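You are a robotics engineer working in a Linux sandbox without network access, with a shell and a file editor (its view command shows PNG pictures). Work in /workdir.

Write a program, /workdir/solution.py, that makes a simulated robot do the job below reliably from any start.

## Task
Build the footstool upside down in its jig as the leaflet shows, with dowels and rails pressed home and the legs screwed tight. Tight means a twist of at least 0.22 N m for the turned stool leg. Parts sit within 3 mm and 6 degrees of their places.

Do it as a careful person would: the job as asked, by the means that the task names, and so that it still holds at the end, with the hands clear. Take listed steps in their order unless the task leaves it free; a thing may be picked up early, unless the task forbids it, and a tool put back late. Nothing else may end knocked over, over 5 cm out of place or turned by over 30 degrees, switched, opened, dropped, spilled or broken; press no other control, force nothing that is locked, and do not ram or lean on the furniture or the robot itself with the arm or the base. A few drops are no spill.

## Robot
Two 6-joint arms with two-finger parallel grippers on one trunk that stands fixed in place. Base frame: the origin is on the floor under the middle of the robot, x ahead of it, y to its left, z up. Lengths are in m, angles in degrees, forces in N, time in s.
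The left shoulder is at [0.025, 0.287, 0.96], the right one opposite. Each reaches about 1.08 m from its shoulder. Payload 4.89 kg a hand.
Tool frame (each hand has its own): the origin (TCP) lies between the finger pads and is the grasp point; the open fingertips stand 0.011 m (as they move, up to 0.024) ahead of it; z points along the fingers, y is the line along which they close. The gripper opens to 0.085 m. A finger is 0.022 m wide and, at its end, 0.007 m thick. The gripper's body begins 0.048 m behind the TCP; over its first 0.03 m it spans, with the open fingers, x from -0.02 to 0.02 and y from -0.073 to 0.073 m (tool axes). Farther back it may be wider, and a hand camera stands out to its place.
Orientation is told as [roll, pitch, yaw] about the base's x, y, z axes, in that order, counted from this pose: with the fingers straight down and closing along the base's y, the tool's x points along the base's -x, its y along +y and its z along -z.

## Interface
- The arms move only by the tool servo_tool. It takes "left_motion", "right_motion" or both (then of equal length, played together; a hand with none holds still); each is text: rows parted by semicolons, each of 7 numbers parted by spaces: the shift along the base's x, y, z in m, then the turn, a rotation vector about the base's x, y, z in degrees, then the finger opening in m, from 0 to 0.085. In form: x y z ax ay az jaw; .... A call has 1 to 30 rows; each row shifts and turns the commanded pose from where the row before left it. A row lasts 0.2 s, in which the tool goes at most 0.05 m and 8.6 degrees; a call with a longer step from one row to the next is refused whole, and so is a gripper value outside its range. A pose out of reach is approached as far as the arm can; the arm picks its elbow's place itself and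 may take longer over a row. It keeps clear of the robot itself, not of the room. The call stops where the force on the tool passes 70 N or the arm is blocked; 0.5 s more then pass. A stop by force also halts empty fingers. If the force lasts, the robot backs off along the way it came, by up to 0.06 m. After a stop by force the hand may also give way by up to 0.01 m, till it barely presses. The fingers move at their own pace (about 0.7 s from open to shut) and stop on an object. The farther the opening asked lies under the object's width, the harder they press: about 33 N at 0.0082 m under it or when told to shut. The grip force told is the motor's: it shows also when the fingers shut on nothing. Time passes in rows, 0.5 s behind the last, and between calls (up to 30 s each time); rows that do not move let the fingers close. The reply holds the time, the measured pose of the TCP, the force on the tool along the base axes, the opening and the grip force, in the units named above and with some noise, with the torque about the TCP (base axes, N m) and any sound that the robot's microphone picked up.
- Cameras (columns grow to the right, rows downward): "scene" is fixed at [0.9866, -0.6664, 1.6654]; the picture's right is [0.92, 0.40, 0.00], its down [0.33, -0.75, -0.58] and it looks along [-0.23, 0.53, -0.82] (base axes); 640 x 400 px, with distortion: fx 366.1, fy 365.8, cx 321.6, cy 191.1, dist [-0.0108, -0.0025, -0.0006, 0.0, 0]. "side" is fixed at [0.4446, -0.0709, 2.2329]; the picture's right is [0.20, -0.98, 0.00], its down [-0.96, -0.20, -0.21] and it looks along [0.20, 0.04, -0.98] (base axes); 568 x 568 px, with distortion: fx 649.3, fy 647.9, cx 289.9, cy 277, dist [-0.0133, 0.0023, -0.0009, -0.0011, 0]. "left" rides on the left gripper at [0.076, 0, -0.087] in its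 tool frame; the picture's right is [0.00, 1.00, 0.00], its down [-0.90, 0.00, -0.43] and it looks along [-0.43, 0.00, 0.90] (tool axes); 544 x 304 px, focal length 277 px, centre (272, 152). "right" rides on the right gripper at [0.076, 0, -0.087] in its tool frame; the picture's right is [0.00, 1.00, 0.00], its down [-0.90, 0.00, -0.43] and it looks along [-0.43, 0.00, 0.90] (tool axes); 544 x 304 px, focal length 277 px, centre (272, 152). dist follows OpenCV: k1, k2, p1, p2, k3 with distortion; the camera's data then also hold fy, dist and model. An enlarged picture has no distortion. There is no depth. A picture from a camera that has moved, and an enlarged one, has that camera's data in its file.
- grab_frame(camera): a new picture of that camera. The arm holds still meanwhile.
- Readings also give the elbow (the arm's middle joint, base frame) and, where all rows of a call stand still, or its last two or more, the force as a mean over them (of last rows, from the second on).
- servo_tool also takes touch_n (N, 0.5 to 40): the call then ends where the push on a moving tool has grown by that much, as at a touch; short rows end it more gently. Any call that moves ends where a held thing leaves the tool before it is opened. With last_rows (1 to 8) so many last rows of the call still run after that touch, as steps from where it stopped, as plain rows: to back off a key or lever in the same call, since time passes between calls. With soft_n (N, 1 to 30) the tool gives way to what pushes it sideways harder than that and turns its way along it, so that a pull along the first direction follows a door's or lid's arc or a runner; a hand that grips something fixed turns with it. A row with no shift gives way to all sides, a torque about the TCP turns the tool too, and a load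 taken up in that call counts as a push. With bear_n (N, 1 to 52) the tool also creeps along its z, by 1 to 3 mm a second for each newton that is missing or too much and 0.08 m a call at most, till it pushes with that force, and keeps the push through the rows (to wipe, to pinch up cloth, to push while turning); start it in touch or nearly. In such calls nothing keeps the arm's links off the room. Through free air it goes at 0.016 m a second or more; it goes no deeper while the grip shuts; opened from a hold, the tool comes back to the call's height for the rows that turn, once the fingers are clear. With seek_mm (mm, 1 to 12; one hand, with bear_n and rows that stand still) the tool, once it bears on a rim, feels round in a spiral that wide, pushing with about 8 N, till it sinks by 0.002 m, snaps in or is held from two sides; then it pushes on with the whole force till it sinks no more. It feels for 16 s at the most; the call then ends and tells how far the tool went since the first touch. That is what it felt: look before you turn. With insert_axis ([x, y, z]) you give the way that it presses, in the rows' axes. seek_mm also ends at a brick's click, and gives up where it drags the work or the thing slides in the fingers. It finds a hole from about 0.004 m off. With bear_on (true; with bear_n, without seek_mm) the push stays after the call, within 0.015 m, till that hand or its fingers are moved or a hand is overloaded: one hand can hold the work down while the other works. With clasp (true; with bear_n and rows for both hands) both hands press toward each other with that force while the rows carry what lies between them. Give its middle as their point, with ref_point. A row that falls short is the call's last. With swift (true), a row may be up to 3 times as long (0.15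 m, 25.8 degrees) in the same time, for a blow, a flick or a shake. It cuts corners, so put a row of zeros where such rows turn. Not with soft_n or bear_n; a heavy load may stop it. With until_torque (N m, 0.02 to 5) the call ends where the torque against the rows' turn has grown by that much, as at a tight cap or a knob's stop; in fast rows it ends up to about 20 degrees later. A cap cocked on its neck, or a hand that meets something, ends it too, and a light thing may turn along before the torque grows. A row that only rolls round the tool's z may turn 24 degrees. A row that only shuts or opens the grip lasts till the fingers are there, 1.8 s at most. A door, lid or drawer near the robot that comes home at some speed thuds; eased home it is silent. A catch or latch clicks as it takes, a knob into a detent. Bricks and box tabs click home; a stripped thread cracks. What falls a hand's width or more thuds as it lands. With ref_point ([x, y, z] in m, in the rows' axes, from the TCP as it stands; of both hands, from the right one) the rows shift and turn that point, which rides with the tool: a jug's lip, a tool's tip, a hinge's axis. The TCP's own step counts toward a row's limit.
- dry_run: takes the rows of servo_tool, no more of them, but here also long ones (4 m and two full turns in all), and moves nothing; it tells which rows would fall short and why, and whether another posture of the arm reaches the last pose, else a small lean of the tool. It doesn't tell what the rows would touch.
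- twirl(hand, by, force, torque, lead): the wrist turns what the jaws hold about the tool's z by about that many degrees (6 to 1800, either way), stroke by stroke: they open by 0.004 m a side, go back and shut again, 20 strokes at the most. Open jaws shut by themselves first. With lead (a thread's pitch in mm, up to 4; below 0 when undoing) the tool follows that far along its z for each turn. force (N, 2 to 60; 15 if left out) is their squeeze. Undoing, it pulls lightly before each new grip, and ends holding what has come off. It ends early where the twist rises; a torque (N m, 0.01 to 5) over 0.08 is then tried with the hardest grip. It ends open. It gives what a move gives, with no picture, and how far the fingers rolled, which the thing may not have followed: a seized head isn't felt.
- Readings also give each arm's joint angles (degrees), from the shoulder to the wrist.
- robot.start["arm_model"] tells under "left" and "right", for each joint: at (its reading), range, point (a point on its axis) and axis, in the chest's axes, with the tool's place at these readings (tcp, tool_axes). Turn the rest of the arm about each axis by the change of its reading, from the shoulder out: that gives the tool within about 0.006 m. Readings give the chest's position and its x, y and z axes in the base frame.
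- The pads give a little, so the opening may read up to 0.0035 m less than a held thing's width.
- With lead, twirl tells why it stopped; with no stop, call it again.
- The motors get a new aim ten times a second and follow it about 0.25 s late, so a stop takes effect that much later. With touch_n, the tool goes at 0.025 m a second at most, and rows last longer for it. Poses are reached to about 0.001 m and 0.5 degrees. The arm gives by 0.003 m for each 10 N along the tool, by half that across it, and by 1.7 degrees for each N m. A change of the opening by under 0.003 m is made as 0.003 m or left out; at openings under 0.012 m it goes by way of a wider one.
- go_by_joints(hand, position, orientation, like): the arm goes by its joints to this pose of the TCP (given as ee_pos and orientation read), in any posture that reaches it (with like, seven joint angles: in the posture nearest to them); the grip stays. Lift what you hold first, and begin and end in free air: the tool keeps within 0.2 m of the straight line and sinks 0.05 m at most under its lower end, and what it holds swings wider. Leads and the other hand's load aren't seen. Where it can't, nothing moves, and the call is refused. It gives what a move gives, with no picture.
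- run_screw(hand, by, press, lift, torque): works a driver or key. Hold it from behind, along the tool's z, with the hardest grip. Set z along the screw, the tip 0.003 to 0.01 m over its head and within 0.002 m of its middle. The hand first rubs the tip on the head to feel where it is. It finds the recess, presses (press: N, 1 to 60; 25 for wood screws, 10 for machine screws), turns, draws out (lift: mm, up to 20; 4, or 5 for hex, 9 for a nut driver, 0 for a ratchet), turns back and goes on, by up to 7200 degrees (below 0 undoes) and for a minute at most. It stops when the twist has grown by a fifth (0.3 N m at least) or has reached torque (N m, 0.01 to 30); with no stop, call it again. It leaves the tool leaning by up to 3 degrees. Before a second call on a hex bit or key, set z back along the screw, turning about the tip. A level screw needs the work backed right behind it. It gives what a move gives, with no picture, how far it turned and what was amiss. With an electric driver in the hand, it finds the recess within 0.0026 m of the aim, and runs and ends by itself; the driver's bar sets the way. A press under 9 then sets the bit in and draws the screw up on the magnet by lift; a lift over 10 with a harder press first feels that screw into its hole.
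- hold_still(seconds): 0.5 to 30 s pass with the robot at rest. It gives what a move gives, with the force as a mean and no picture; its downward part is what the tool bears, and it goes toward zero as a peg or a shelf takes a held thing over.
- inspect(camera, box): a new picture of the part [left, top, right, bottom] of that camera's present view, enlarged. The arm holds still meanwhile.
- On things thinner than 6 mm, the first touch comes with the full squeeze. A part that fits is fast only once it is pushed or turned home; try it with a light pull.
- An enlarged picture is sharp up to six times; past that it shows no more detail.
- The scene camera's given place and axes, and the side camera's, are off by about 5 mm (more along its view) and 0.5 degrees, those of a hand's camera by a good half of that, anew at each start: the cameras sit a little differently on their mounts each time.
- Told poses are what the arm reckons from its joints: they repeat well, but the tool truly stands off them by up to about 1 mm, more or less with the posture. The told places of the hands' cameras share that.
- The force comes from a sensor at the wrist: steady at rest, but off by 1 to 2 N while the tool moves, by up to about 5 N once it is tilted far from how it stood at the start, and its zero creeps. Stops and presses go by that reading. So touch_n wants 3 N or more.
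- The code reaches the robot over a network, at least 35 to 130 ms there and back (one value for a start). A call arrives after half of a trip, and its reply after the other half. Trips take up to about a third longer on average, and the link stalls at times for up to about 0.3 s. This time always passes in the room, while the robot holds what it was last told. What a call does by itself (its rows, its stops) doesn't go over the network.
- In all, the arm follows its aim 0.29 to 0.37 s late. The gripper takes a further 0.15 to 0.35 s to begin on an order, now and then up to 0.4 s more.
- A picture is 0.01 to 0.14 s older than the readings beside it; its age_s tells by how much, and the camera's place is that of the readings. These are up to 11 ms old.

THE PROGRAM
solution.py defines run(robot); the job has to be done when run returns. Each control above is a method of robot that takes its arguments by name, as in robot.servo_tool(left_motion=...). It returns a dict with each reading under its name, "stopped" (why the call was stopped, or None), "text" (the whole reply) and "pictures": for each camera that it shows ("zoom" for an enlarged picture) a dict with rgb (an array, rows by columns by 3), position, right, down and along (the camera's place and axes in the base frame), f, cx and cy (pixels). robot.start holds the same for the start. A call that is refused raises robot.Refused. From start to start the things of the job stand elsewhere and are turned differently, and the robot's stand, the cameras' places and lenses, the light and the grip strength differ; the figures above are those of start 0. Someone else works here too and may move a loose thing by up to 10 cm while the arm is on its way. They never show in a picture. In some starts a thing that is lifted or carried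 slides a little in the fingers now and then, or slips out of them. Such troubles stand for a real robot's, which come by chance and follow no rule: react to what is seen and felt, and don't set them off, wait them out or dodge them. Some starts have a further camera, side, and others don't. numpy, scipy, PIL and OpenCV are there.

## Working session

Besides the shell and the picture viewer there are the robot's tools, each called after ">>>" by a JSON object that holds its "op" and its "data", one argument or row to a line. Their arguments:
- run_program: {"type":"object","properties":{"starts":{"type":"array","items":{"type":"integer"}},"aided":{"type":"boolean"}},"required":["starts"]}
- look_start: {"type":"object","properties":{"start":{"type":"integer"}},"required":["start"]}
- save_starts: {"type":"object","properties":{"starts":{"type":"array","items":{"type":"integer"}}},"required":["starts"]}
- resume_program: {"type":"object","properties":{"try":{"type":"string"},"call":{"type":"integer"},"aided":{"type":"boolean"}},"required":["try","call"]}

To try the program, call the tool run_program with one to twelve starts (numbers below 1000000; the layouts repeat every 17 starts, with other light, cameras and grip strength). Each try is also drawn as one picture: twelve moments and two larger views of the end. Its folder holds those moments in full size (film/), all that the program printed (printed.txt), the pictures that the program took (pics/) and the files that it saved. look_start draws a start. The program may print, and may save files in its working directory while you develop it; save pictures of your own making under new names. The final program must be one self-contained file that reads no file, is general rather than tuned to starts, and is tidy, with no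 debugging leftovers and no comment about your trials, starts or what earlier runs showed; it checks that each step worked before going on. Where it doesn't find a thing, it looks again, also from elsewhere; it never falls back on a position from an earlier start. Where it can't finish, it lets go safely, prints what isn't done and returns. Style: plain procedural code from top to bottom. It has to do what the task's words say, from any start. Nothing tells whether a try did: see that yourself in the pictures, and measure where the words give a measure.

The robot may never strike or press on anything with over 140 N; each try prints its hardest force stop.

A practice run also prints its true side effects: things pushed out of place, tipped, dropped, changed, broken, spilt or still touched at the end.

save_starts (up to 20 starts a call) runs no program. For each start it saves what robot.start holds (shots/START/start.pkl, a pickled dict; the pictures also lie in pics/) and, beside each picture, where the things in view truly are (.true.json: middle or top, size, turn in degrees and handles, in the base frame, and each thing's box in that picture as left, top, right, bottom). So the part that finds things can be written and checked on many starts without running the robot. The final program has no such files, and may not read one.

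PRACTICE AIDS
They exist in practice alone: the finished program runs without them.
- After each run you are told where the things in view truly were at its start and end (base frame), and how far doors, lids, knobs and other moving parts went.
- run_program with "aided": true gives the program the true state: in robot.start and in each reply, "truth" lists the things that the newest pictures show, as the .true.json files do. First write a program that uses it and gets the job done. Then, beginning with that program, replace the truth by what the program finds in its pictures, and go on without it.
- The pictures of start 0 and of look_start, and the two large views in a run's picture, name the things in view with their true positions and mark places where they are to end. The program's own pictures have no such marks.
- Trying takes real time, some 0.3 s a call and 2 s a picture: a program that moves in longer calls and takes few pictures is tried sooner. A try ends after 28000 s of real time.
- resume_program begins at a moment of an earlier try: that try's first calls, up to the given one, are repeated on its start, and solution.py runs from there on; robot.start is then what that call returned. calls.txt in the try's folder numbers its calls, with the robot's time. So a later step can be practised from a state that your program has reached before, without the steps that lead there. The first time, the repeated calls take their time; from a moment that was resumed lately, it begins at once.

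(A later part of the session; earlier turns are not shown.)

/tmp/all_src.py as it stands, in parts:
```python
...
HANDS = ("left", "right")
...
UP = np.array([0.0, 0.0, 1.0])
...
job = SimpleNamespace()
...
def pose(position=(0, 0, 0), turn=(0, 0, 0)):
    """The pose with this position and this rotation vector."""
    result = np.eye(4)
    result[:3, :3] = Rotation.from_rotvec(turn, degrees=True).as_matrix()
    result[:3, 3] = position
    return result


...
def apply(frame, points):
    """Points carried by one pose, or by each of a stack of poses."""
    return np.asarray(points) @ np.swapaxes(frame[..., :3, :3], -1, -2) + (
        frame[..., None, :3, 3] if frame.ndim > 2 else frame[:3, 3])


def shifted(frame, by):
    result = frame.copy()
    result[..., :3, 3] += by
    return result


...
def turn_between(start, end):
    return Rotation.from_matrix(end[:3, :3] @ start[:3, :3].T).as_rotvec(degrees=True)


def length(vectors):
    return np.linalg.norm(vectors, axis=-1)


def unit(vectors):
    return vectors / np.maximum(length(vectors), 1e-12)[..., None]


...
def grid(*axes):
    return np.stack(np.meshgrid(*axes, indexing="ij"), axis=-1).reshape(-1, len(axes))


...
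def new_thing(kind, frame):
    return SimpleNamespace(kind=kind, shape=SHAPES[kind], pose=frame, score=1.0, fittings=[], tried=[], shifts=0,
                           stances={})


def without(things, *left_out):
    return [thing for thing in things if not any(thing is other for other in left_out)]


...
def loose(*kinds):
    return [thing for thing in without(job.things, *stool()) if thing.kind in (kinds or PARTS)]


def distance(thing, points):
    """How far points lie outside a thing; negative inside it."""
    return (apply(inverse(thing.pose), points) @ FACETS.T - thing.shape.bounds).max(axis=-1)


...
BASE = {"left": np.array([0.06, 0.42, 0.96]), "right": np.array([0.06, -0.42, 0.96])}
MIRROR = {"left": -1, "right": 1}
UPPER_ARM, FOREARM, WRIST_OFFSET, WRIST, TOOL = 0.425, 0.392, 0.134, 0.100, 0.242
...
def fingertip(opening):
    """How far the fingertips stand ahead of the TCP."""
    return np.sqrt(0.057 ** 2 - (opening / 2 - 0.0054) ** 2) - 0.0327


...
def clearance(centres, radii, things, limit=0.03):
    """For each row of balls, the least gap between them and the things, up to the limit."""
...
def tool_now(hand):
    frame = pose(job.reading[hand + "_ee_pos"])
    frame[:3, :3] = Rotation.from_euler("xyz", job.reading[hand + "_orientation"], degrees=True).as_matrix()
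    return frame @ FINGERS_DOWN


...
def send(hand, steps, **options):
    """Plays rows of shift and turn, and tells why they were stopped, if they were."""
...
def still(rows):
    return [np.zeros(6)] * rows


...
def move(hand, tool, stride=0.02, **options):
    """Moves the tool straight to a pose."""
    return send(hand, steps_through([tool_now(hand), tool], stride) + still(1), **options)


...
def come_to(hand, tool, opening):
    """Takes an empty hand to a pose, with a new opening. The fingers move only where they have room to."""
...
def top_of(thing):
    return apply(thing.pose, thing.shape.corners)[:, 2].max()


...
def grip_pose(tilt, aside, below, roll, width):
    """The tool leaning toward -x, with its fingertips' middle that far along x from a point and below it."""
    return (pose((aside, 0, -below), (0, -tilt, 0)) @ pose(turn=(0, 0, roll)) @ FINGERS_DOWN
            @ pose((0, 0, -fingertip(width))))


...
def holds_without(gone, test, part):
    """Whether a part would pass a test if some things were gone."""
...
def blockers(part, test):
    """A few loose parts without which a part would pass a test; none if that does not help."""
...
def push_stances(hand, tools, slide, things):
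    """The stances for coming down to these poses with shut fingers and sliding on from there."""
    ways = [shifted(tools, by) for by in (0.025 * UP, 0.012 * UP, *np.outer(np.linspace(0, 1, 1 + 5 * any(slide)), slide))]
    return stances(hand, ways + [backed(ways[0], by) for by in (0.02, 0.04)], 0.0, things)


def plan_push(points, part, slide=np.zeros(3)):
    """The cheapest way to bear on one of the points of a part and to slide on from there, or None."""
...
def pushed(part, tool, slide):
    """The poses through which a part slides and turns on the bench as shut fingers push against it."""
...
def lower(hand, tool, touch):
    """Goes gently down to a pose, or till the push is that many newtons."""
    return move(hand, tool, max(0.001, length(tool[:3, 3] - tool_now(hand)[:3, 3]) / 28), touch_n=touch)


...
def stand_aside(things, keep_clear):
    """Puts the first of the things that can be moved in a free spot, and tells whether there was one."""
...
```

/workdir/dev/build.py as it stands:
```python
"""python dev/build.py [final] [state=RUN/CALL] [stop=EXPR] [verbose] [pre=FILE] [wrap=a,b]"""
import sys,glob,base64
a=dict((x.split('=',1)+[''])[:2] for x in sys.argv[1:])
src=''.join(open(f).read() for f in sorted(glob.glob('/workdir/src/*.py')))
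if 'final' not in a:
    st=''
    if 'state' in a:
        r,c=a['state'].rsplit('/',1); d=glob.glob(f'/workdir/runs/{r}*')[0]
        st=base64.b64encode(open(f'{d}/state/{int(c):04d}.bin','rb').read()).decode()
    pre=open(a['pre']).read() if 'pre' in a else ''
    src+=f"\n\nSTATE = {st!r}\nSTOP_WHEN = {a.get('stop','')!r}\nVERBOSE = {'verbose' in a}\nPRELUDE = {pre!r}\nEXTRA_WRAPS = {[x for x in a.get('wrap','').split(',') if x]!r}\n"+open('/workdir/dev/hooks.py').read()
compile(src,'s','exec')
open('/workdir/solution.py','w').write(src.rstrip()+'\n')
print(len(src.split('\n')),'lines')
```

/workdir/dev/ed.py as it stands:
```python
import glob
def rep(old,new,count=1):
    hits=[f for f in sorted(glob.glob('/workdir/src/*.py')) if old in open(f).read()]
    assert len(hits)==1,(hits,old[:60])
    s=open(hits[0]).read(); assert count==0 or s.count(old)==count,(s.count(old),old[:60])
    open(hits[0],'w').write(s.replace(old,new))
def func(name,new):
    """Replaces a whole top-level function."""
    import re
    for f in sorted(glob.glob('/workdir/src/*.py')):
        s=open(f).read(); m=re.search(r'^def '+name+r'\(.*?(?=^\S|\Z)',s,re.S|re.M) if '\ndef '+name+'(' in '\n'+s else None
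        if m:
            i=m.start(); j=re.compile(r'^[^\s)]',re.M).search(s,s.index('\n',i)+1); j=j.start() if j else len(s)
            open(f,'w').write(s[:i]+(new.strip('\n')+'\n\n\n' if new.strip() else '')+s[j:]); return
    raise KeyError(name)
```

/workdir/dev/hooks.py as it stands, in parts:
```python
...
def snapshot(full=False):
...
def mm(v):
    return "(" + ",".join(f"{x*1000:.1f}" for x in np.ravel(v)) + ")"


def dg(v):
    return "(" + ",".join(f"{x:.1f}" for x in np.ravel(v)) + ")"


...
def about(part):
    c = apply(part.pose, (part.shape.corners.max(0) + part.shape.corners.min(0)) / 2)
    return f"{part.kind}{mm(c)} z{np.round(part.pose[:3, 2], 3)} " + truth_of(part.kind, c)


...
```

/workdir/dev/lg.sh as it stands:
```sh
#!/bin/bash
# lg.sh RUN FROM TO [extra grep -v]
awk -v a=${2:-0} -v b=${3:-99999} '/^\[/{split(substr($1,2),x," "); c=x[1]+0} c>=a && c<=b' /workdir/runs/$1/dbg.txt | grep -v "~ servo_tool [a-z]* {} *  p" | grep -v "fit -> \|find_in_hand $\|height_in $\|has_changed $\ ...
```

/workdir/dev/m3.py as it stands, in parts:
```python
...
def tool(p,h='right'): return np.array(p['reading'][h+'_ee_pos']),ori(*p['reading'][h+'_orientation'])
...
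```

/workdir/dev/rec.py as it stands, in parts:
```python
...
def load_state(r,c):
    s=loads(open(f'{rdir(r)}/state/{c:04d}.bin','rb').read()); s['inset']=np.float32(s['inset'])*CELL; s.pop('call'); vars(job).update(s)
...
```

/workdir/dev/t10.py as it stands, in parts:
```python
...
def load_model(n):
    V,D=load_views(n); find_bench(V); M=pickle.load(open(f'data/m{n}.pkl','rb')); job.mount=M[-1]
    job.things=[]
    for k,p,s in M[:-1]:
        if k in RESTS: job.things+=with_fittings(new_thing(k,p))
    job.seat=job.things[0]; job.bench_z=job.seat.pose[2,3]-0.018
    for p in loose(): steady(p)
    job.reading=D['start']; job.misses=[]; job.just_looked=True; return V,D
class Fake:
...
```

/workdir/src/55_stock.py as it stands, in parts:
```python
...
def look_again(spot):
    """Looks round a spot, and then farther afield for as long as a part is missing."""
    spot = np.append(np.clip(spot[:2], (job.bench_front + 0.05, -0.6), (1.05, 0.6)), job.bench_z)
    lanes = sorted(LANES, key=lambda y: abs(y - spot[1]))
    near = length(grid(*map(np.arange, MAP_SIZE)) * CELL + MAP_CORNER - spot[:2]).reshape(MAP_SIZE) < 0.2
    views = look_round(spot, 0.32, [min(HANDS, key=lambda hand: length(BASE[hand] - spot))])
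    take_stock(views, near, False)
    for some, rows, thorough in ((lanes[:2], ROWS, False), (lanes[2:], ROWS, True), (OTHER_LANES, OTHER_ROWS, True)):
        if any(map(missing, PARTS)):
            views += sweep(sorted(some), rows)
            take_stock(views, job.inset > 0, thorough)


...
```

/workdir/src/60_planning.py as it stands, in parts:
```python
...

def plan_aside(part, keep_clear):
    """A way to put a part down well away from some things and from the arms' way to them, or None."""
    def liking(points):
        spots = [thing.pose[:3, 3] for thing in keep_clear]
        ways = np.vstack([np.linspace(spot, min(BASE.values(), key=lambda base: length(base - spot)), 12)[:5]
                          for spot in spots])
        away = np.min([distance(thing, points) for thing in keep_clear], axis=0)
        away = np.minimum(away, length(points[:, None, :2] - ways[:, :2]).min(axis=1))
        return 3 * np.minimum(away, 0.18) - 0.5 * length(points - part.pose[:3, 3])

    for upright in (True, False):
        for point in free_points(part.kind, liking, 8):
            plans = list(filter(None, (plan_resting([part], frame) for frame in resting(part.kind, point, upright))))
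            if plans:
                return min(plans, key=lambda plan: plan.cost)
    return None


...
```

```bash
cd /workdir && cat > dev/d14.py <<'E'
import sys; sys.path.insert(0,'dev')
from t10 import *
np.set_printoptions(precision=3,suppress=True)
V,D=load_model(7); job.robot=Fake(); job.hid=[]; job.unwatched=0
job.things=without(job.things,*loose('dowel','long rail','short rail'),*(loose('leg') if len(sys.argv)<2 else []))
b=max(loose('block'),key=lambda b:b.pose[0,3]); job.things=without(job.things,*without(loose('block'),b))
def az(v): return round(np.degrees(np.arctan2(v[1],v[0])))
for t in job.things:
    if t.kind in('leaflet','dowel holder'): c=apply(t.pose,t.shape.corners); print(t.kind,c[c[:,2].argsort()[:4]])
pts=grid(np.arange(1.06,1.15,0.005),np.arange(-0.25,-0.08,0.005),[0.746])
pts=pts[(distance(b,pts)>0.008)&(distance(b,pts)<0.022)]
tools=np.array([pose(p,(0,0,a))@grip_pose(t,0.011*np.cos(np.radians(t)),-0.011*np.sin(np.radians(t)),r,0.0) for p in pts for a in range(-30,61,10) for t in (45,52,58) for r in (0,180)])
c=push_stances('right',tools,np.zeros(3),job.things)[1]; ok=np.flatnonzero(c<np.inf); print(len(tools),len(ok))
R=[]
for k in job.chance.choice(ok,1500):
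    tip=apply(tools[k],[0,0,0.024]); toward=unit((b.pose[:3,3]-tip)*(1,1,0)); s=job.chance.uniform(0.04,0.11)*apply(pose(turn=job.chance.uniform(-75,75)*UP),toward)
    if push_stances('right',tools[k:k+1],s,without(job.things,b))[1][0]<np.inf:
        P=pushed(b,tools[k],s); g=clearance(apply(P,b.shape.core)+0.002*UP,0.0,without(job.things,b)).min()
        R.append((length((P[-1,:3,3]-BASE['right'])[:2]),k,s,P,g))
R.sort(key=lambda r:r[0]); print(len(R))
def show(r):
    f,k,s,P,g=r; z=tools[k][:3,2]
    print('tip',apply(tools[k],[0,0,0.024])[:2],'tilt',round(np.degrees(np.arccos(-z[2]))),'az',az(z),'slide',az(s),round(length(s),3),'->',P[-1,:2,3],'far',round(f,3),'turn',round(turn_between(P[0],P[-1])[2]),'gap',round(g,3),holds_without([b],can_be_taken,new_thing('block',P[-1])))
for r in R[:14]: show(r)
print()
for r in sorted(R,key=lambda r:-abs(turn_between(r[3][0],r[3][-1])[2]))[:14]: show(r)
E
export OMP_NUM_THREADS=1 OPENBLAS_NUM_THREADS=1; time python dev/d14.py
```

```text
leaflet [[ 1.042  0.368  0.741]
 [ 1.05  -0.054  0.741]
 [ 1.039  0.368  0.743]
 [ 1.046 -0.054  0.743]]
dowel holder [[ 0.893 -0.207  0.74 ]
 [ 0.969 -0.2    0.74 ]
 [ 0.88  -0.057  0.74 ]
 [ 0.956 -0.051  0.74 ]]
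8760 286
233
tip [ 1.111 -0.222] tilt 52 az 30 slide 152 0.048 -> [ 1.086 -0.152] far 1.061 turn -36 gap 0.03 False
tip [ 1.116 -0.217] tilt 52 az 30 slide 164 0.079 -> [ 1.089 -0.156] far 1.062 turn -27 gap 0.03 False
tip [ 1.067 -0.111] tilt 45 az 30 slide -117 0.058 -> [ 1.094 -0.176] far 1.063 turn 33 gap 0.03 False
tip [ 1.113 -0.219] tilt 45 az 10 slide 157 0.053 -> [ 1.088 -0.149] far 1.063 turn -36 gap 0.03 False
tip [ 1.077 -0.106] tilt 45 az 30 slide -121 0.089 -> [ 1.098 -0.176] far 1.066 turn 31 gap 0.03 False
tip [ 1.065 -0.109] tilt 45 az 50 slide -106 0.057 -> [ 1.1   -0.183] far 1.067 turn 38 gap 0.03 False
tip [ 1.113 -0.219] tilt 45 az 10 slide -179 0.061 -> [ 1.096 -0.162] far 1.067 turn -2 gap 0.03 False
tip [ 1.107 -0.222] tilt 45 az 20 slide 141 0.08 -> [ 1.091 -0.143] far 1.067 turn -31 gap 0.03 False
tip [ 1.087 -0.206] tilt 45 az 30 slide 120 0.061 -> [ 1.096 -0.163] far 1.068 turn 0 gap 0.03 False
tip [ 1.086 -0.215] tilt 45 az 40 slide 131 0.093 -> [ 1.096 -0.163] far 1.068 turn 0 gap 0.03 False
tip [ 1.077 -0.191] tilt 45 az 30 slide 107 0.091 -> [ 1.096 -0.163] far 1.068 turn 0 gap 0.03 False
tip [ 1.065 -0.159] tilt 45 az 50 slide -77 0.056 -> [ 1.096 -0.163] far 1.068 turn 0 gap 0.03 False
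tip [ 1.092 -0.221] tilt 45 az 30 slide 111 0.04 -> [ 1.096 -0.163] far 1.068 turn 0 gap 0.03 False
tip [ 1.086 -0.21 ] tilt 45 az 40 slide 135 0.102 -> [ 1.096 -0.163] far 1.068 turn 0 gap 0.03 False

tip [ 1.072 -0.106] tilt 45 az 30 slide -78 0.11 -> [ 1.135 -0.215] far 1.095 turn 77 gap 0.03 False
tip [ 1.072 -0.106] tilt 45 az 30 slide -82 0.101 -> [ 1.131 -0.212] far 1.091 turn 66 gap 0.03 False
tip [ 1.067 -0.106] tilt 45 az 30 slide -89 0.09 -> [ 1.117 -0.201] far 1.079 turn 62 gap 0.03 False
tip [ 1.071 -0.105] tilt 45 az 40 slide -81 0.094 -> [ 1.13  -0.207] far 1.091 turn 62 gap 0.03 False
tip [ 1.116 -0.217] tilt 52 az 30 slide 113 0.095 -> [ 1.088 -0.097] far 1.078 turn -61 gap 0.03 False
tip [ 1.065 -0.106] tilt 52 az 40 slide -79 0.1 -> [ 1.134 -0.21 ] far 1.095 turn 60 gap 0.03 False
tip [ 1.077 -0.106] tilt 45 az 30 slide -103 0.078 -> [ 1.106 -0.192] far 1.07 turn 59 gap 0.03 False
tip [ 1.107 -0.221] tilt 45 az 30 slide 131 0.078 -> [ 1.087 -0.128] far 1.068 turn -55 gap 0.03 False
tip [ 1.065 -0.106] tilt 52 az 40 slide -80 0.101 -> [ 1.133 -0.207] far 1.094 turn 55 gap 0.03 False
tip [ 1.065 -0.109] tilt 45 az 50 slide -84 0.075 -> [ 1.124 -0.199] far 1.087 turn 49 gap 0.03 False
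tip [ 1.102 -0.221] tilt 45 az 30 slide 123 0.069 -> [ 1.092 -0.125] far 1.073 turn -46 gap 0.03 False
tip [ 1.102 -0.221] tilt 45 az 30 slide 103 0.084 -> [ 1.099 -0.097] far 1.088 turn -42 gap 0.026 False
tip [ 1.067 -0.111] tilt 45 az 30 slide -99 0.096 -> [ 1.108 -0.187] far 1.074 turn 38 gap 0.03 False
tip [ 1.105 -0.221] tilt 52 az 40 slide 126 0.06 -> [ 1.09  -0.131] far 1.07 turn -38 gap 0.03 False
real	0m17.285s
user	0m16.401s
sys	0m0.500s
```

```bash
cd /workdir && ls runs/017_start7/state | tail -8; grep -n "^69[0-9]\|^70[0-3]" runs/017_start7/calls.txt | cut -c1-120; cat > dev/pre_far.py <<'E'
def tr():
    job.robot.grab_frame(camera="scene")
    t = max((t for t in D.truth if "block" in t["name"]), key=lambda t: t["centre"][0])
    print(t["centre"], t["yaw"], t["tilt"], "tip", mm(apply(tool_now("right"), fingertip(0) * UP)), "F", dg(job.reading["right_force"]))
def build():
    b = max(loose("block"), key=lambda b: b.pose[0, 3])
    print(about(b), b.pose[:3, 1])
    for y in (0.016, 0.013, 0.01, 0.007, 0.004, 0):
        slide = -0.02 * b.pose[:3, 1]
        push = plan_push([apply(b.pose, (x, y, 0)) * (1, 1, 0) + top_of(b) * UP for x in (0.008, 0.012)], b, slide)
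        if push: break
    print(y, push.tool[:3, 2])
    hand = push.hand
    come_to(hand, shifted(push.tool, 0.025 * UP), 0.0)
    lower(hand, shifted(push.tool, -0.005 * UP), 4)
    move(hand, shifted(tool_now(hand), -0.002 * UP)); tr()
    for k in range(9):
        send(hand, [np.append(slide / 8, np.zeros(3))] * 2 + still(3)); tr()
    move(hand, shifted(tool_now(hand), 0.03 * UP), 0.007); tr()
    raise SystemExit
E
python dev/build.py state=017_start7/699 verbose pre=dev/pre_far.py
```

```text
0662.bin
0687.bin
0699.bin
0732.bin
0830.bin
0921.bin
1012.bin
1039.bin
690:690 1531.3 s grab_frame
691:691 1535.9 s servo_tool
692:692 1537.6 s servo_tool
693:693 1539.5 s servo_tool
694:694 1541.1 s servo_tool
695:695 1544.5 s servo_tool
696:696 1545.8 s servo_tool
697:697 1550.5 s servo_tool
698:698 1552.5 s servo_tool
699:699 1554.4 s servo_tool
700:700 1556.9 s servo_tool
701:701 1563.2 s servo_tool
702:702 1565.1 s servo_tool
703:703 1568.0 s servo_tool
2244 lines
```

>>> {"op": "resume_program", "data": {
  "try": "017_start7",
  "call": 699,
  "aided": true
}}

```text
start 7: the program ran to its end; ended at 1554 s after 0 calls; force stops 0; side effects: none; picture: runs/020_start7/film.png
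truly, at the start (base frame, m): bored corner block middle [0.664, -0.064, 0.756], turned -29.0 degrees; bored corner block middle [0.916, -0.403, 0.756], turned 157.0 degrees; bored corner block middle [1.099, -0.163, 0.756], turned -71.0 degrees; bored corner block middle [0.836, -0.134, 0.756], turned -76.0 degrees; fluted dowel middle [0.769, -0.34, 0.755], turned 118.0 degrees; fluted dowel middle [0.773, -0.098, 0.755], turned 24.0 degrees; fluted dowel middle [0.76, -0.2, 0.755], turned -8.0 degrees; fluted dowel middle [0.805, -0.055, 0.755], turned 83.0 degrees; fluted dowel middle [0.935, 0.164, 0.755], turned -6.0 degrees; fluted dowel middle [0.996, -0.06, 0.755], turned 149.0 degrees; fluted dowel middle [0.891, -0.048, 0.755], turned 119.0 degrees; fluted dowel middle [0.966, -0.341, 0.755], turned -103.0 degrees; long stool rail middle [0.787, 0.581, 0.757], turned -10.0 degrees; long stool rail middle [0.85, 0.477, 0.757], turned 3.0 degrees; short stool rail middle [0.814, 0.373, 0.757], turned -95.0 degrees; short stool rail middle [0.863, 0.421, 0.757], turned -91.0 degrees
truly, at the end (base frame, m): bored corner block middle [0.863, 0.251, 0.774], turned -46.0 degrees; bored corner block middle [0.863, 0.047, 0.774], turned -135.0 degrees; bored corner block middle [1.099, -0.163, 0.756], turned -71.0 degrees; bored corner block middle [0.72, 0.251, 0.774], turned 44.0 degrees; fluted dowel middle [0.691, 0.219, 0.761], turned 162.0 degrees; fluted dowel middle [0.831, 0.279, 0.761], turned 55.0 degrees; fluted dowel middle [0.751, 0.279, 0.761], turned 42.0 degrees; fluted dowel middle [0.891, 0.219, 0.761], turned 100.0 degrees; fluted dowel middle [0.891, 0.079, 0.761], turned -3.0 degrees; fluted dowel middle [0.751, 0.019, 0.761], turned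 119.0 degrees; fluted dowel middle [0.691, 0.079, 0.761], turned 135.0 degrees; fluted dowel middle [0.831, 0.019, 0.761], turned -72.0 degrees; long stool rail middle [0.891, 0.149, 0.775], turned -90.0 degrees; long stool rail middle [0.691, 0.149, 0.775], turned -90.0 degrees; short stool rail middle [0.791, 0.279, 0.775], turned -90.0 degrees; short stool rail middle [0.791, 0.019, 0.775], turned -90.0 degrees
block(1098.6,-163.1,755.4) z[-0.  0.  1.] truth(1099.0,-163.0,756.0) tilt 0 yaw -71.0 [0.9496 0.3135 0.    ]
Traceback (most recent call last):
  File "solution.py", line 2238, in run
    _real_run(Proxy(robot))
    ~~~~~~~~~^^^^^^^^^^^^^^
  File "solution.py", line 2035, in run
    stage()
    ~~~~~^^
  File "<string>", line 12, in build
AttributeError: 'NoneType' object has no attribute 'tool'
```

```bash
cd /workdir; sed -n 1,60p dev/rec.py | grep -n "def load_state" -A14; cat > dev/d15.py <<'E'
import sys; sys.path.insert(0,'/workdir/dev')
from rec import *
np.set_printoptions(precision=3,suppress=True)
load_state('017_start7',699); job.misses=[]; job.chance=np.random.default_rng(0)
b=max(loose('block'),key=lambda b:b.pose[0,3])
print([(t.kind,t.pose[:3,3]) for t in loose()])
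def az(v): return round(np.degrees(np.arctan2(v[1],v[0])))
for things in (job.things,without(job.things,*loose('leg'))):
  job.things=things
  for y in (0.02,0.016, 0.013, 0.01, 0.007, 0.004, 0,-0.005,-0.01):
    push = plan_push([apply(b.pose, (x, y, 0)) * (1, 1, 0) + top_of(b) * UP for x in (0,0.008, 0.012,0.02,0.03)], b, -0.02*b.pose[:3,1])
    print(y,push and (round(push.cost,1),apply(push.tool,[0,0,0.024]),round(np.degrees(np.arccos(-push.tool[2,2]))),az(push.tool[:3,2])))
E
export OMP_NUM_THREADS=1 OPENBLAS_NUM_THREADS=1; cd dev; python d15.py
```

```text
26:def load_state(r,c):
27-    s=loads(open(f'{rdir(r)}/state/{c:04d}.bin','rb').read()); s['inset']=np.float32(s['inset'])*CELL; s.pop('call'); vars(job).update(s)
28-if __name__=='__main__':
29-    ims=[]
30-    for name in sys.argv[2:]:
31-        V,R=load_rec(sys.argv[1],name)
32-        ims+=[overlay(v,job.things,1.5) for v in V]
33-    sheet(ims,'/workdir/v/a.png',2)
[('leg', array([ 0.661, -0.274,  0.815])), ('leg', array([ 0.675, -0.349,  0.815])), ('leg', array([ 0.766, -0.251,  0.833])), ('leg', array([ 0.74 , -0.13 ,  0.815])), ('block', array([ 1.095, -0.164,  0.755]))]
0.02 None
0.016 None
0.013 None
0.01 None
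0.007 None
0.004 (np.float64(8.4), array([ 1.115, -0.188,  0.78 ]), 52, 30)
0 None
-0.005 None
-0.01 (np.float64(6.4), array([ 1.091, -0.163,  0.78 ]), 52, 45)
0.02 None
0.016 None
0.013 (np.float64(6.8), array([ 1.114, -0.158,  0.78 ]), 52, 15)
0.01 (np.float64(6.2), array([ 1.118, -0.178,  0.78 ]), 52, 15)
0.007 (np.float64(6.0), array([ 1.115, -0.179,  0.78 ]), 52, 15)
0.004 (np.float64(5.8), array([ 1.112, -0.18 ,  0.78 ]), 52, 15)
0 (np.float64(5.2), array([ 1.103, -0.162,  0.779]), 45, 15)
-0.005 (np.float64(4.9), array([ 1.108, -0.192,  0.779]), 45, 15)
-0.01 (np.float64(4.6), array([ 1.093, -0.165,  0.779]), 45, 15)
```

```bash
cd /workdir && python - <<'E'
s=open('dev/pre_far.py').read()
s=s.replace('''    for y in (0.016''','''    leg = max(loose("leg"), key=lambda t: t.pose[2, 3]); job.just_looked = True
    print(stand_aside([leg], [b]), D.call)
    os.makedirs("state", exist_ok=True); open(f"state/{D.call:04d}.bin", "wb").write(snapshot(True))
    for y in (0.016''').replace("for x in (0.008, 0.012)","for x in (0, 0.004)")
open('dev/pre_far.py','w').write(s)
E
python dev/build.py state=017_start7/699 verbose pre=dev/pre_far.py
```

```text
2244 lines
```

>>> {"op": "resume_program", "data": {
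  "try": "017_start7",
  "call": 699,
  "aided": true
}}

```text
start 7: the program ran to its end; ended at 1578 s after 11 calls; force stops 0; side effects: none; picture: runs/021_start7/film.png
truly, at the start (base frame, m): bored corner block middle [0.664, -0.064, 0.756], turned -29.0 degrees; bored corner block middle [0.916, -0.403, 0.756], turned 157.0 degrees; bored corner block middle [1.099, -0.163, 0.756], turned -71.0 degrees; bored corner block middle [0.836, -0.134, 0.756], turned -76.0 degrees; fluted dowel middle [0.769, -0.34, 0.755], turned 118.0 degrees; fluted dowel middle [0.773, -0.098, 0.755], turned 24.0 degrees; fluted dowel middle [0.76, -0.2, 0.755], turned -8.0 degrees; fluted dowel middle [0.805, -0.055, 0.755], turned 83.0 degrees; fluted dowel middle [0.935, 0.164, 0.755], turned -6.0 degrees; fluted dowel middle [0.996, -0.06, 0.755], turned 149.0 degrees; fluted dowel middle [0.891, -0.048, 0.755], turned 119.0 degrees; fluted dowel middle [0.966, -0.341, 0.755], turned -103.0 degrees; long stool rail middle [0.787, 0.581, 0.757], turned -10.0 degrees; long stool rail middle [0.85, 0.477, 0.757], turned 3.0 degrees; short stool rail middle [0.814, 0.373, 0.757], turned -95.0 degrees; short stool rail middle [0.863, 0.421, 0.757], turned -91.0 degrees
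truly, at the end (base frame, m): bored corner block middle [0.863, 0.251, 0.774], turned -46.0 degrees; bored corner block middle [0.863, 0.047, 0.774], turned -135.0 degrees; bored corner block middle [1.099, -0.163, 0.756], turned -71.0 degrees; bored corner block middle [0.72, 0.251, 0.774], turned 44.0 degrees; long stool rail middle [0.891, 0.149, 0.775], turned -90.0 degrees; long stool rail middle [0.691, 0.149, 0.775], turned -90.0 degrees; short stool rail middle [0.791, 0.279, 0.775], turned -90.0 degrees; short stool rail middle [0.791, 0.019, 0.775], turned -90.0 degrees; turned stool leg middle [0.676, -0.35, 0.815], turned -172.0 degrees; turned stool leg middle [0.741, -0.13, 0.815], turned 117.0 degrees; turned stool leg middle [0.662, -0.275, 0.815], turned 116.0 degrees; turned stool leg middle [0.832, -0.4, 0.815], turned -106.0 degrees; stool seat middle [0.791, 0.149, 0.771], turned -90.0 degrees; leg holder middle [0.83, -0.27, 0.753], turned -90.0 degrees; leaflet middle [1.14, 0.159, 0.873], turned -89.0 degrees; dowel holder middle [0.925, -0.129, 0.752], turned -85.0 degrees
block(1098.6,-163.1,755.4) z[-0.  0.  1.] truth(1099.0,-163.0,756.0) tilt 0 yaw -71.0 [0.9496 0.3135 0.    ]
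True 710
Traceback (most recent call last):
  File "solution.py", line 2238, in run
    _real_run(Proxy(robot))
    ~~~~~~~~~^^^^^^^^^^^^^^
  File "solution.py", line 2035, in run
    stage()
    ~~~~~^^
  File "<string>", line 15, in build
AttributeError: 'NoneType' object has no attribute 'tool'
```

```bash
cd /workdir; cat > dev/d15.py <<'E'
import sys; sys.path.insert(0,'/workdir/dev')
from rec import *
np.set_printoptions(precision=3,suppress=True)
load_state('021_start7',710); job.misses=[]; job.chance=np.random.default_rng(0)
b=max(loose('block'),key=lambda b:b.pose[0,3])
print([(t.kind,t.pose[:3,3]) for t in loose()])
def az(v): return round(np.degrees(np.arctan2(v[1],v[0])))
T=job.things
for leg in [None]+loose('leg'):
  job.things=without(T,leg); print(leg and leg.pose[:3,3])
  for y in (0.016, 0.013, 0.01, 0.007, 0.004, 0,-0.005,-0.01):
    push = plan_push([apply(b.pose, (x, y, 0)) * (1, 1, 0) + top_of(b) * UP for x in (0,0.008, 0.012,0.02)], b, -0.02*b.pose[:3,1])
    if push: print(y,push and (round(push.cost,1),apply(push.tool,[0,0,0.024]),round(np.degrees(np.arccos(-push.tool[2,2]))),az(push.tool[:3,2]))); break
E
export OMP_NUM_THREADS=1 OPENBLAS_NUM_THREADS=1; cd dev; python d15.py
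```

```text
[('leg', array([ 0.661, -0.274,  0.815])), ('leg', array([ 0.675, -0.349,  0.815])), ('leg', array([ 0.83 , -0.4  ,  0.815])), ('leg', array([ 0.74 , -0.13 ,  0.815])), ('block', array([ 1.095, -0.164,  0.755]))]
None
[ 0.661 -0.274  0.815]
[ 0.675 -0.349  0.815]
[ 0.83  -0.4    0.815]
0.004 (np.float64(8.8), array([ 1.111, -0.179,  0.78 ]), 52, 30)
[ 0.74  -0.13   0.815]
```

```bash
cd /workdir/dev && cat > e29.py <<'E'
from ed import *
rep('''        spots = [thing.pose[:3, 3] for thing in keep_clear]
        ways = np.vstack([np.linspace(spot, min(BASE.values(), key=lambda base: length(base - spot)), 12)[:5]
                          for spot in spots])
''','''        ways = np.vstack([way_to(thing.pose[:3, 3]) for thing in keep_clear])
''')
rep('''def plan_aside(part, keep_clear):''','''def nearer_hand(point):
    return min(HANDS, key=lambda hand: length(BASE[hand] - point))


def way_to(spot):
    """Points under the hand and the forearm that reach for a spot. The farther it is, the lower the forearm."""
    hand = nearer_hand(spot)
    ahead = (spot - BASE[hand]) * (1, 1, 0)
    shares = np.linspace(0, np.clip(2 * length(ahead) - 1.6, 0, 0.5), 8)[:, None]
    wrist = spot - WRIST_OFFSET * MIRROR[hand] * np.cross(UP, unit(ahead)) * (length(ahead) > 0.9)
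    return np.vstack([np.linspace(spot, spot - 0.36 * ahead, 5), wrist + shares * (BASE[hand] - wrist)])


def plan_aside(part, keep_clear):''')
rep('''[min(HANDS, key=lambda hand: length(BASE[hand] - spot))]''','''[nearer_hand(spot)]''')
E
PYTHONPATH=. python e29.py; cat > d15.py <<'E'
import sys; sys.path.insert(0,'/workdir/dev')
from rec import *
np.set_printoptions(precision=3,suppress=True)
load_state('017_start7',699); job.misses=[]; job.chance=np.random.default_rng(0)
b=max(loose('block'),key=lambda b:b.pose[0,3])
test=lambda p: plan_push([apply(p.pose, (x, 0.013, 0)) * (1, 1, 0) + top_of(p) * UP for x in (0,0.004)], p, -0.02*p.pose[:3,1])
for leg in blockers(b,test):
    p=plan_aside(leg,[job.seat,leg,b]); print(leg.pose[:3,3],p and p.goal[:3,3])
    if p: leg.pose=p.goal
print(test(b))
E
export OMP_NUM_THREADS=1 OPENBLAS_NUM_THREADS=1; python d15.py
```

```text
[ 0.675 -0.349  0.815] [0.77  0.5   0.815]
[ 0.766 -0.251  0.833] [0.77  0.65  0.815]
namespace(cost=np.float64(6.7544233704299295), hand='right', tool=array([[-0.595, -0.259,  0.761,  1.096],
       [-0.159,  0.966,  0.204, -0.163],
       [-0.788,  0.   , -0.616,  0.794],
       [ 0.   ,  0.   ,  0.   ,  1.   ]]), slide=array([-0.019, -0.006, -0.   ]), bears=True)
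```

```bash
cd /workdir && python - <<'E'
s=open('dev/pre_far.py').read()
s=s.replace('''    leg = max(loose("leg"), key=lambda t: t.pose[2, 3]); job.just_looked = True
    print(stand_aside([leg], [b]), D.call)
''','''    test = lambda p: plan_push([apply(p.pose, (x, 0.013, 0)) * (1, 1, 0) + top_of(p) * UP for x in (0, 0.004)], p, -0.02 * p.pose[:3, 1])
    for leg in blockers(b, test):
        job.just_looked = True
        print(stand_aside([leg], [b]), D.call)
''')
open('dev/pre_far.py','w').write(s)
E
python dev/build.py state=017_start7/699 verbose pre=dev/pre_far.py
```

```text
2255 lines
```

>>> {"op": "resume_program", "data": {
  "try": "017_start7",
  "call": 699,
  "aided": true
}}

```text
start 7: the program ran to its end; ended at 1678 s after 54 calls; force stops 0; side effects: none; picture: runs/022_start7/film.png
truly, at the start (base frame, m): bored corner block middle [0.664, -0.064, 0.756], turned -29.0 degrees; bored corner block middle [0.916, -0.403, 0.756], turned 157.0 degrees; bored corner block middle [1.099, -0.163, 0.756], turned -71.0 degrees; bored corner block middle [0.836, -0.134, 0.756], turned -76.0 degrees; fluted dowel middle [0.769, -0.34, 0.755], turned 118.0 degrees; fluted dowel middle [0.773, -0.098, 0.755], turned 24.0 degrees; fluted dowel middle [0.76, -0.2, 0.755], turned -8.0 degrees; fluted dowel middle [0.805, -0.055, 0.755], turned 83.0 degrees; fluted dowel middle [0.935, 0.164, 0.755], turned -6.0 degrees; fluted dowel middle [0.996, -0.06, 0.755], turned 149.0 degrees; fluted dowel middle [0.891, -0.048, 0.755], turned 119.0 degrees; fluted dowel middle [0.966, -0.341, 0.755], turned -103.0 degrees; long stool rail middle [0.787, 0.581, 0.757], turned -10.0 degrees; long stool rail middle [0.85, 0.477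, 0.757], turned 3.0 degrees; short stool rail middle [0.814, 0.373, 0.757], turned -95.0 degrees; short stool rail middle [0.863, 0.421, 0.757], turned -91.0 degrees
truly, at the end (base frame, m): bored corner block middle [0.863, 0.251, 0.774], turned -46.0 degrees; bored corner block middle [0.863, 0.047, 0.774], turned -135.0 degrees; bored corner block middle [1.056, -0.178, 0.756], turned -71.0 degrees; bored corner block middle [0.72, 0.251, 0.774], turned 44.0 degrees; long stool rail middle [0.891, 0.149, 0.775], turned -90.0 degrees; long stool rail middle [0.691, 0.149, 0.775], turned -90.0 degrees; short stool rail middle [0.791, 0.279, 0.775], turned -90.0 degrees; short stool rail middle [0.791, 0.019, 0.775], turned -90.0 degrees; turned stool leg middle [0.771, 0.502, 0.815], turned -96.0 degrees; turned stool leg middle [0.741, -0.13, 0.815], turned 117.0 degrees; turned stool leg middle [0.662, -0.275, 0.815], turned 116.0 degrees; turned stool leg middle [0.771, 0.651, 0.815], turned -30.0 degrees; dowel holder middle [0.925, -0.129, 0.752], turned -85.0 degrees; leg holder middle [0.83, -0.27, 0.753], turned -90.0 degrees; leaflet middle [1.14, 0.159, 0.873], turned -89.0 degrees; stool seat middle [0.791, 0.149, 0.771], turned -90.0 degrees
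block(1098.6,-163.1,755.4) z[-0.  0.  1.] truth(1099.0,-163.0,756.0) tilt 0 yaw -71.0 [0.9496 0.3135 0.    ]
True 714
True 727
0.013 [ 0.7612  0.204  -0.6157]
[1.099, -0.163, 0.755] -71.0 0 tip (1114.7,-158.5,779.7) F (-1.4,-1.6,3.2)
[1.094, -0.165, 0.755] -71.0 0 tip (1110.1,-160.1,779.8) F (-1.0,-1.6,3.1)
[1.09, -0.167, 0.755] -71.0 0 tip (1105.4,-161.9,779.6) F (0.2,-0.5,2.6)
[1.085, -0.169, 0.755] -71.0 0 tip (1100.6,-163.6,779.6) F (0.5,-1.4,3.4)
[1.081, -0.17, 0.755] -71.0 0 tip (1096.3,-164.9,779.8) F (1.0,-1.3,3.2)
[1.075, -0.172, 0.755] -71.0 0 tip (1090.9,-166.7,779.8) F (0.6,-2.0,3.1)
[1.071, -0.173, 0.755] -71.0 0 tip (1086.6,-168.0,779.5) F (0.1,-0.5,3.2)
[1.066, -0.175, 0.755] -71.0 0 tip (1081.4,-169.7,779.6) F (0.5,-0.5,3.6)
[1.061, -0.176, 0.755] -71.0 0 tip (1076.6,-171.4,779.6) F (-0.1,-1.3,3.3)
[1.056, -0.178, 0.755] -71.0 0 tip (1071.8,-172.9,779.6) F (-0.1,-1.6,3.3)
[1.056, -0.178, 0.756] -71.0 0 tip (1071.3,-173.0,807.1) F (-0.5,-1.4,-0.5)
```

```bash
cd /workdir; W=210 dev/lg.sh 018_start4 585 640 "height_in\|take_stock" | head -50; echo; W=210 dev/lg.sh 018_start6 780 830 "height_in\|take_stock" | head -30
```

```text
[586 t=1400]   ~ left {'touch_n': 12}   p (834.0,-130.5,797.8) F (-1.5,0.4,2.5) M [ 0.02 -0.13  0.03] w (20.0)
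[589 t=1400]   stool_views -> corr (0.0,0.0,0.0) (0.5,-0.9,-0.8) seat (840.5,0.2,757.0) yaw 0.01
[591 t=1404] set_in -> short rail(840.5,-129.8,775.0) z[-0. -0.  1.] truth(841.0,-130.0,776.0) tilt 0 yaw 90.0
[591 t=1404] press short rail (0, 0) 40
[597 t=1427]   ~ right {'touch_n': 40} STOP:row 28: touch ['heard: snap'] p (841.0,-129.8,815.7) F (-1.9,-0.7,2.9) M [ 0.07 -0.12  0.03] w (0.0)
[600 t=1439]   post_watcher -> True (616.5,-70.3,908.4)
[603 t=1439]   stool_views -> corr (0.0,0.0,0.0) (-0.6,-0.6,0.4) seat (840.1,-0.3,757.8) yaw 0.00
[603 t=1439] is_home -> True short rail(840.1,-130.3,774.8) z[-0. -0.  1.] truth(841.0,-130.0,775.0) tilt 0 yaw 90.0
[603 t=1439] === STEP {'dowel': 8, 'long rail': 2, 'short rail': 1, 'block': 0, 'leg': 0}
[603 t=1439] stand_aside ['short rail']
[603 t=1439] stand_aside -> False
[603 t=1439] stand_aside []
[603 t=1439] stand_aside -> False
[603 t=1439] drag left (756.0,84.6,817.0) z[ 0.2588  0.     -0.9659] slide (15.3,-37.0,0.0)
[607 t=1480]   ~ left {'touch_n': 4}   p (756.3,84.5,812.3) F (0.1,0.5,0.1) M [-0.09 -0.18 -0.01] w (0.0)
[609 t=1486]   look_again (756.0,84.6,817.0)
[618 t=1508]   look_again -> missing []
   short rail(759.1,5.9,777.0) z[ 0.037 -0.021  0.999] truth(887.0,3.0,798.0) tilt 16 yaw -107.0
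[618 t=1508] === STEP {'dowel': 8, 'long rail': 2, 'short rail': 1, 'block': 0, 'leg': 0}
[618 t=1508] pick left short rail(759.1,5.9,777.0) z[ 0.037 -0.021  0.999] truth(887.0,3.0,798.0) tilt 16 yaw -107.0 grip(cost 9.0 tilt 0 p(-50.0,0.0,33.1) lean 20) cost 14.3 goal (840.8,129.9,774.7)
[621 t=1520]   ~ left {'touch_n': 5}   p (773.4,56.5,820.7) F (-0.5,0.3,0.2) M [-0.01 -0.07  0.03] w (30.7)
[622 t=1522]   ~ left {'touch_n': 5}   p (769.4,56.3,809.6) F (-0.7,0.1,0.2) M [ 0.03 -0.08  0.03] w (30.7)
[624 t=1525] pick TROUBLE the fingers did not close on the short rail
[624 t=1525] clear_hands 
[625 t=1528]   ~ left {'touch_n': 10}   p (788.4,55.2,855.5) F (-0.9,1.2,-0.3) M [-0.13 -0.11  0.05] w (30.7)
[625 t=1528] look_again (769.5,56.3,809.6)
[633 t=1542] look_again -> missing []
   short rail(759.2,5.0,774.7) z[ 0. -0.  1.] truth(887.0,3.0,798.0) tilt 16 yaw -107.0
[633 t=1542] === STEP {'dowel': 8, 'long rail': 2, 'short rail': 1, 'block': 0, 'leg': 0}
[633 t=1542] stand_aside ['short rail']
[633 t=1542] stand_aside -> False
[633 t=1542] stand_aside []
[633 t=1542] stand_aside -> False
[633 t=1542] stand_aside ['block', 'block']
[633 t=1542]   pick left block(787.0,-217.5,755.2) z[0. 0. 1.] truth(787.0,-217.0,756.0) tilt 0 yaw 122.0 grip(cost 0.7 tilt 15 p(6.0,3.3,25.7) lean 0) cost 2.7 goal (800.0,350.0,755.2)
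[636 t=1579]     ~ left {'touch_n': 5}   p (781.7,-210.5,793.0) F (-0.3,0.2,-1.5) M [-0.06 -0.05  0.02] w (42.9)
[637 t=1581]     ~ left {'touch_n': 5}   p (783.9,-211.9,781.0) F (-0.7,0.0,-1.5) M [-0.04 -0.12  0.03] w (42.9)
[639 t=1584]   pick -> width (34.7) look s0.65 n80 moved (-0.3,0.2,-0.0)
[639 t=1584]   put_down (800.0,350.0,755.2)

[800 t=2112] look_again -> missing []
   
[800 t=2112] === STEP {'dowel': 6, 'long rail': 0, 'short rail': 0, 'block': 0, 'leg': 0}
[800 t=2112] stand_aside ['dowel', 'dowel']
[800 t=2112] stand_aside -> False
[800 t=2112] stand_aside []
[800 t=2112] stand_aside -> False
[800 t=2112] stand_aside []
[800 t=2112] stand_aside -> False
[800 t=2112] drag right (853.6,24.8,794.8) z[ 0.2588  0.     -0.9659] slide (1.4,-100.0,0.0)
[803 t=2139]   ~ right {'touch_n': 4} STOP:row 13: touch  p (853.9,25.4,793.5) F (-0.2,-0.8,1.8) M [0.14 0.   0.02] w (0.0)
[806 t=2151]   look_again (853.6,24.8,794.8)
```

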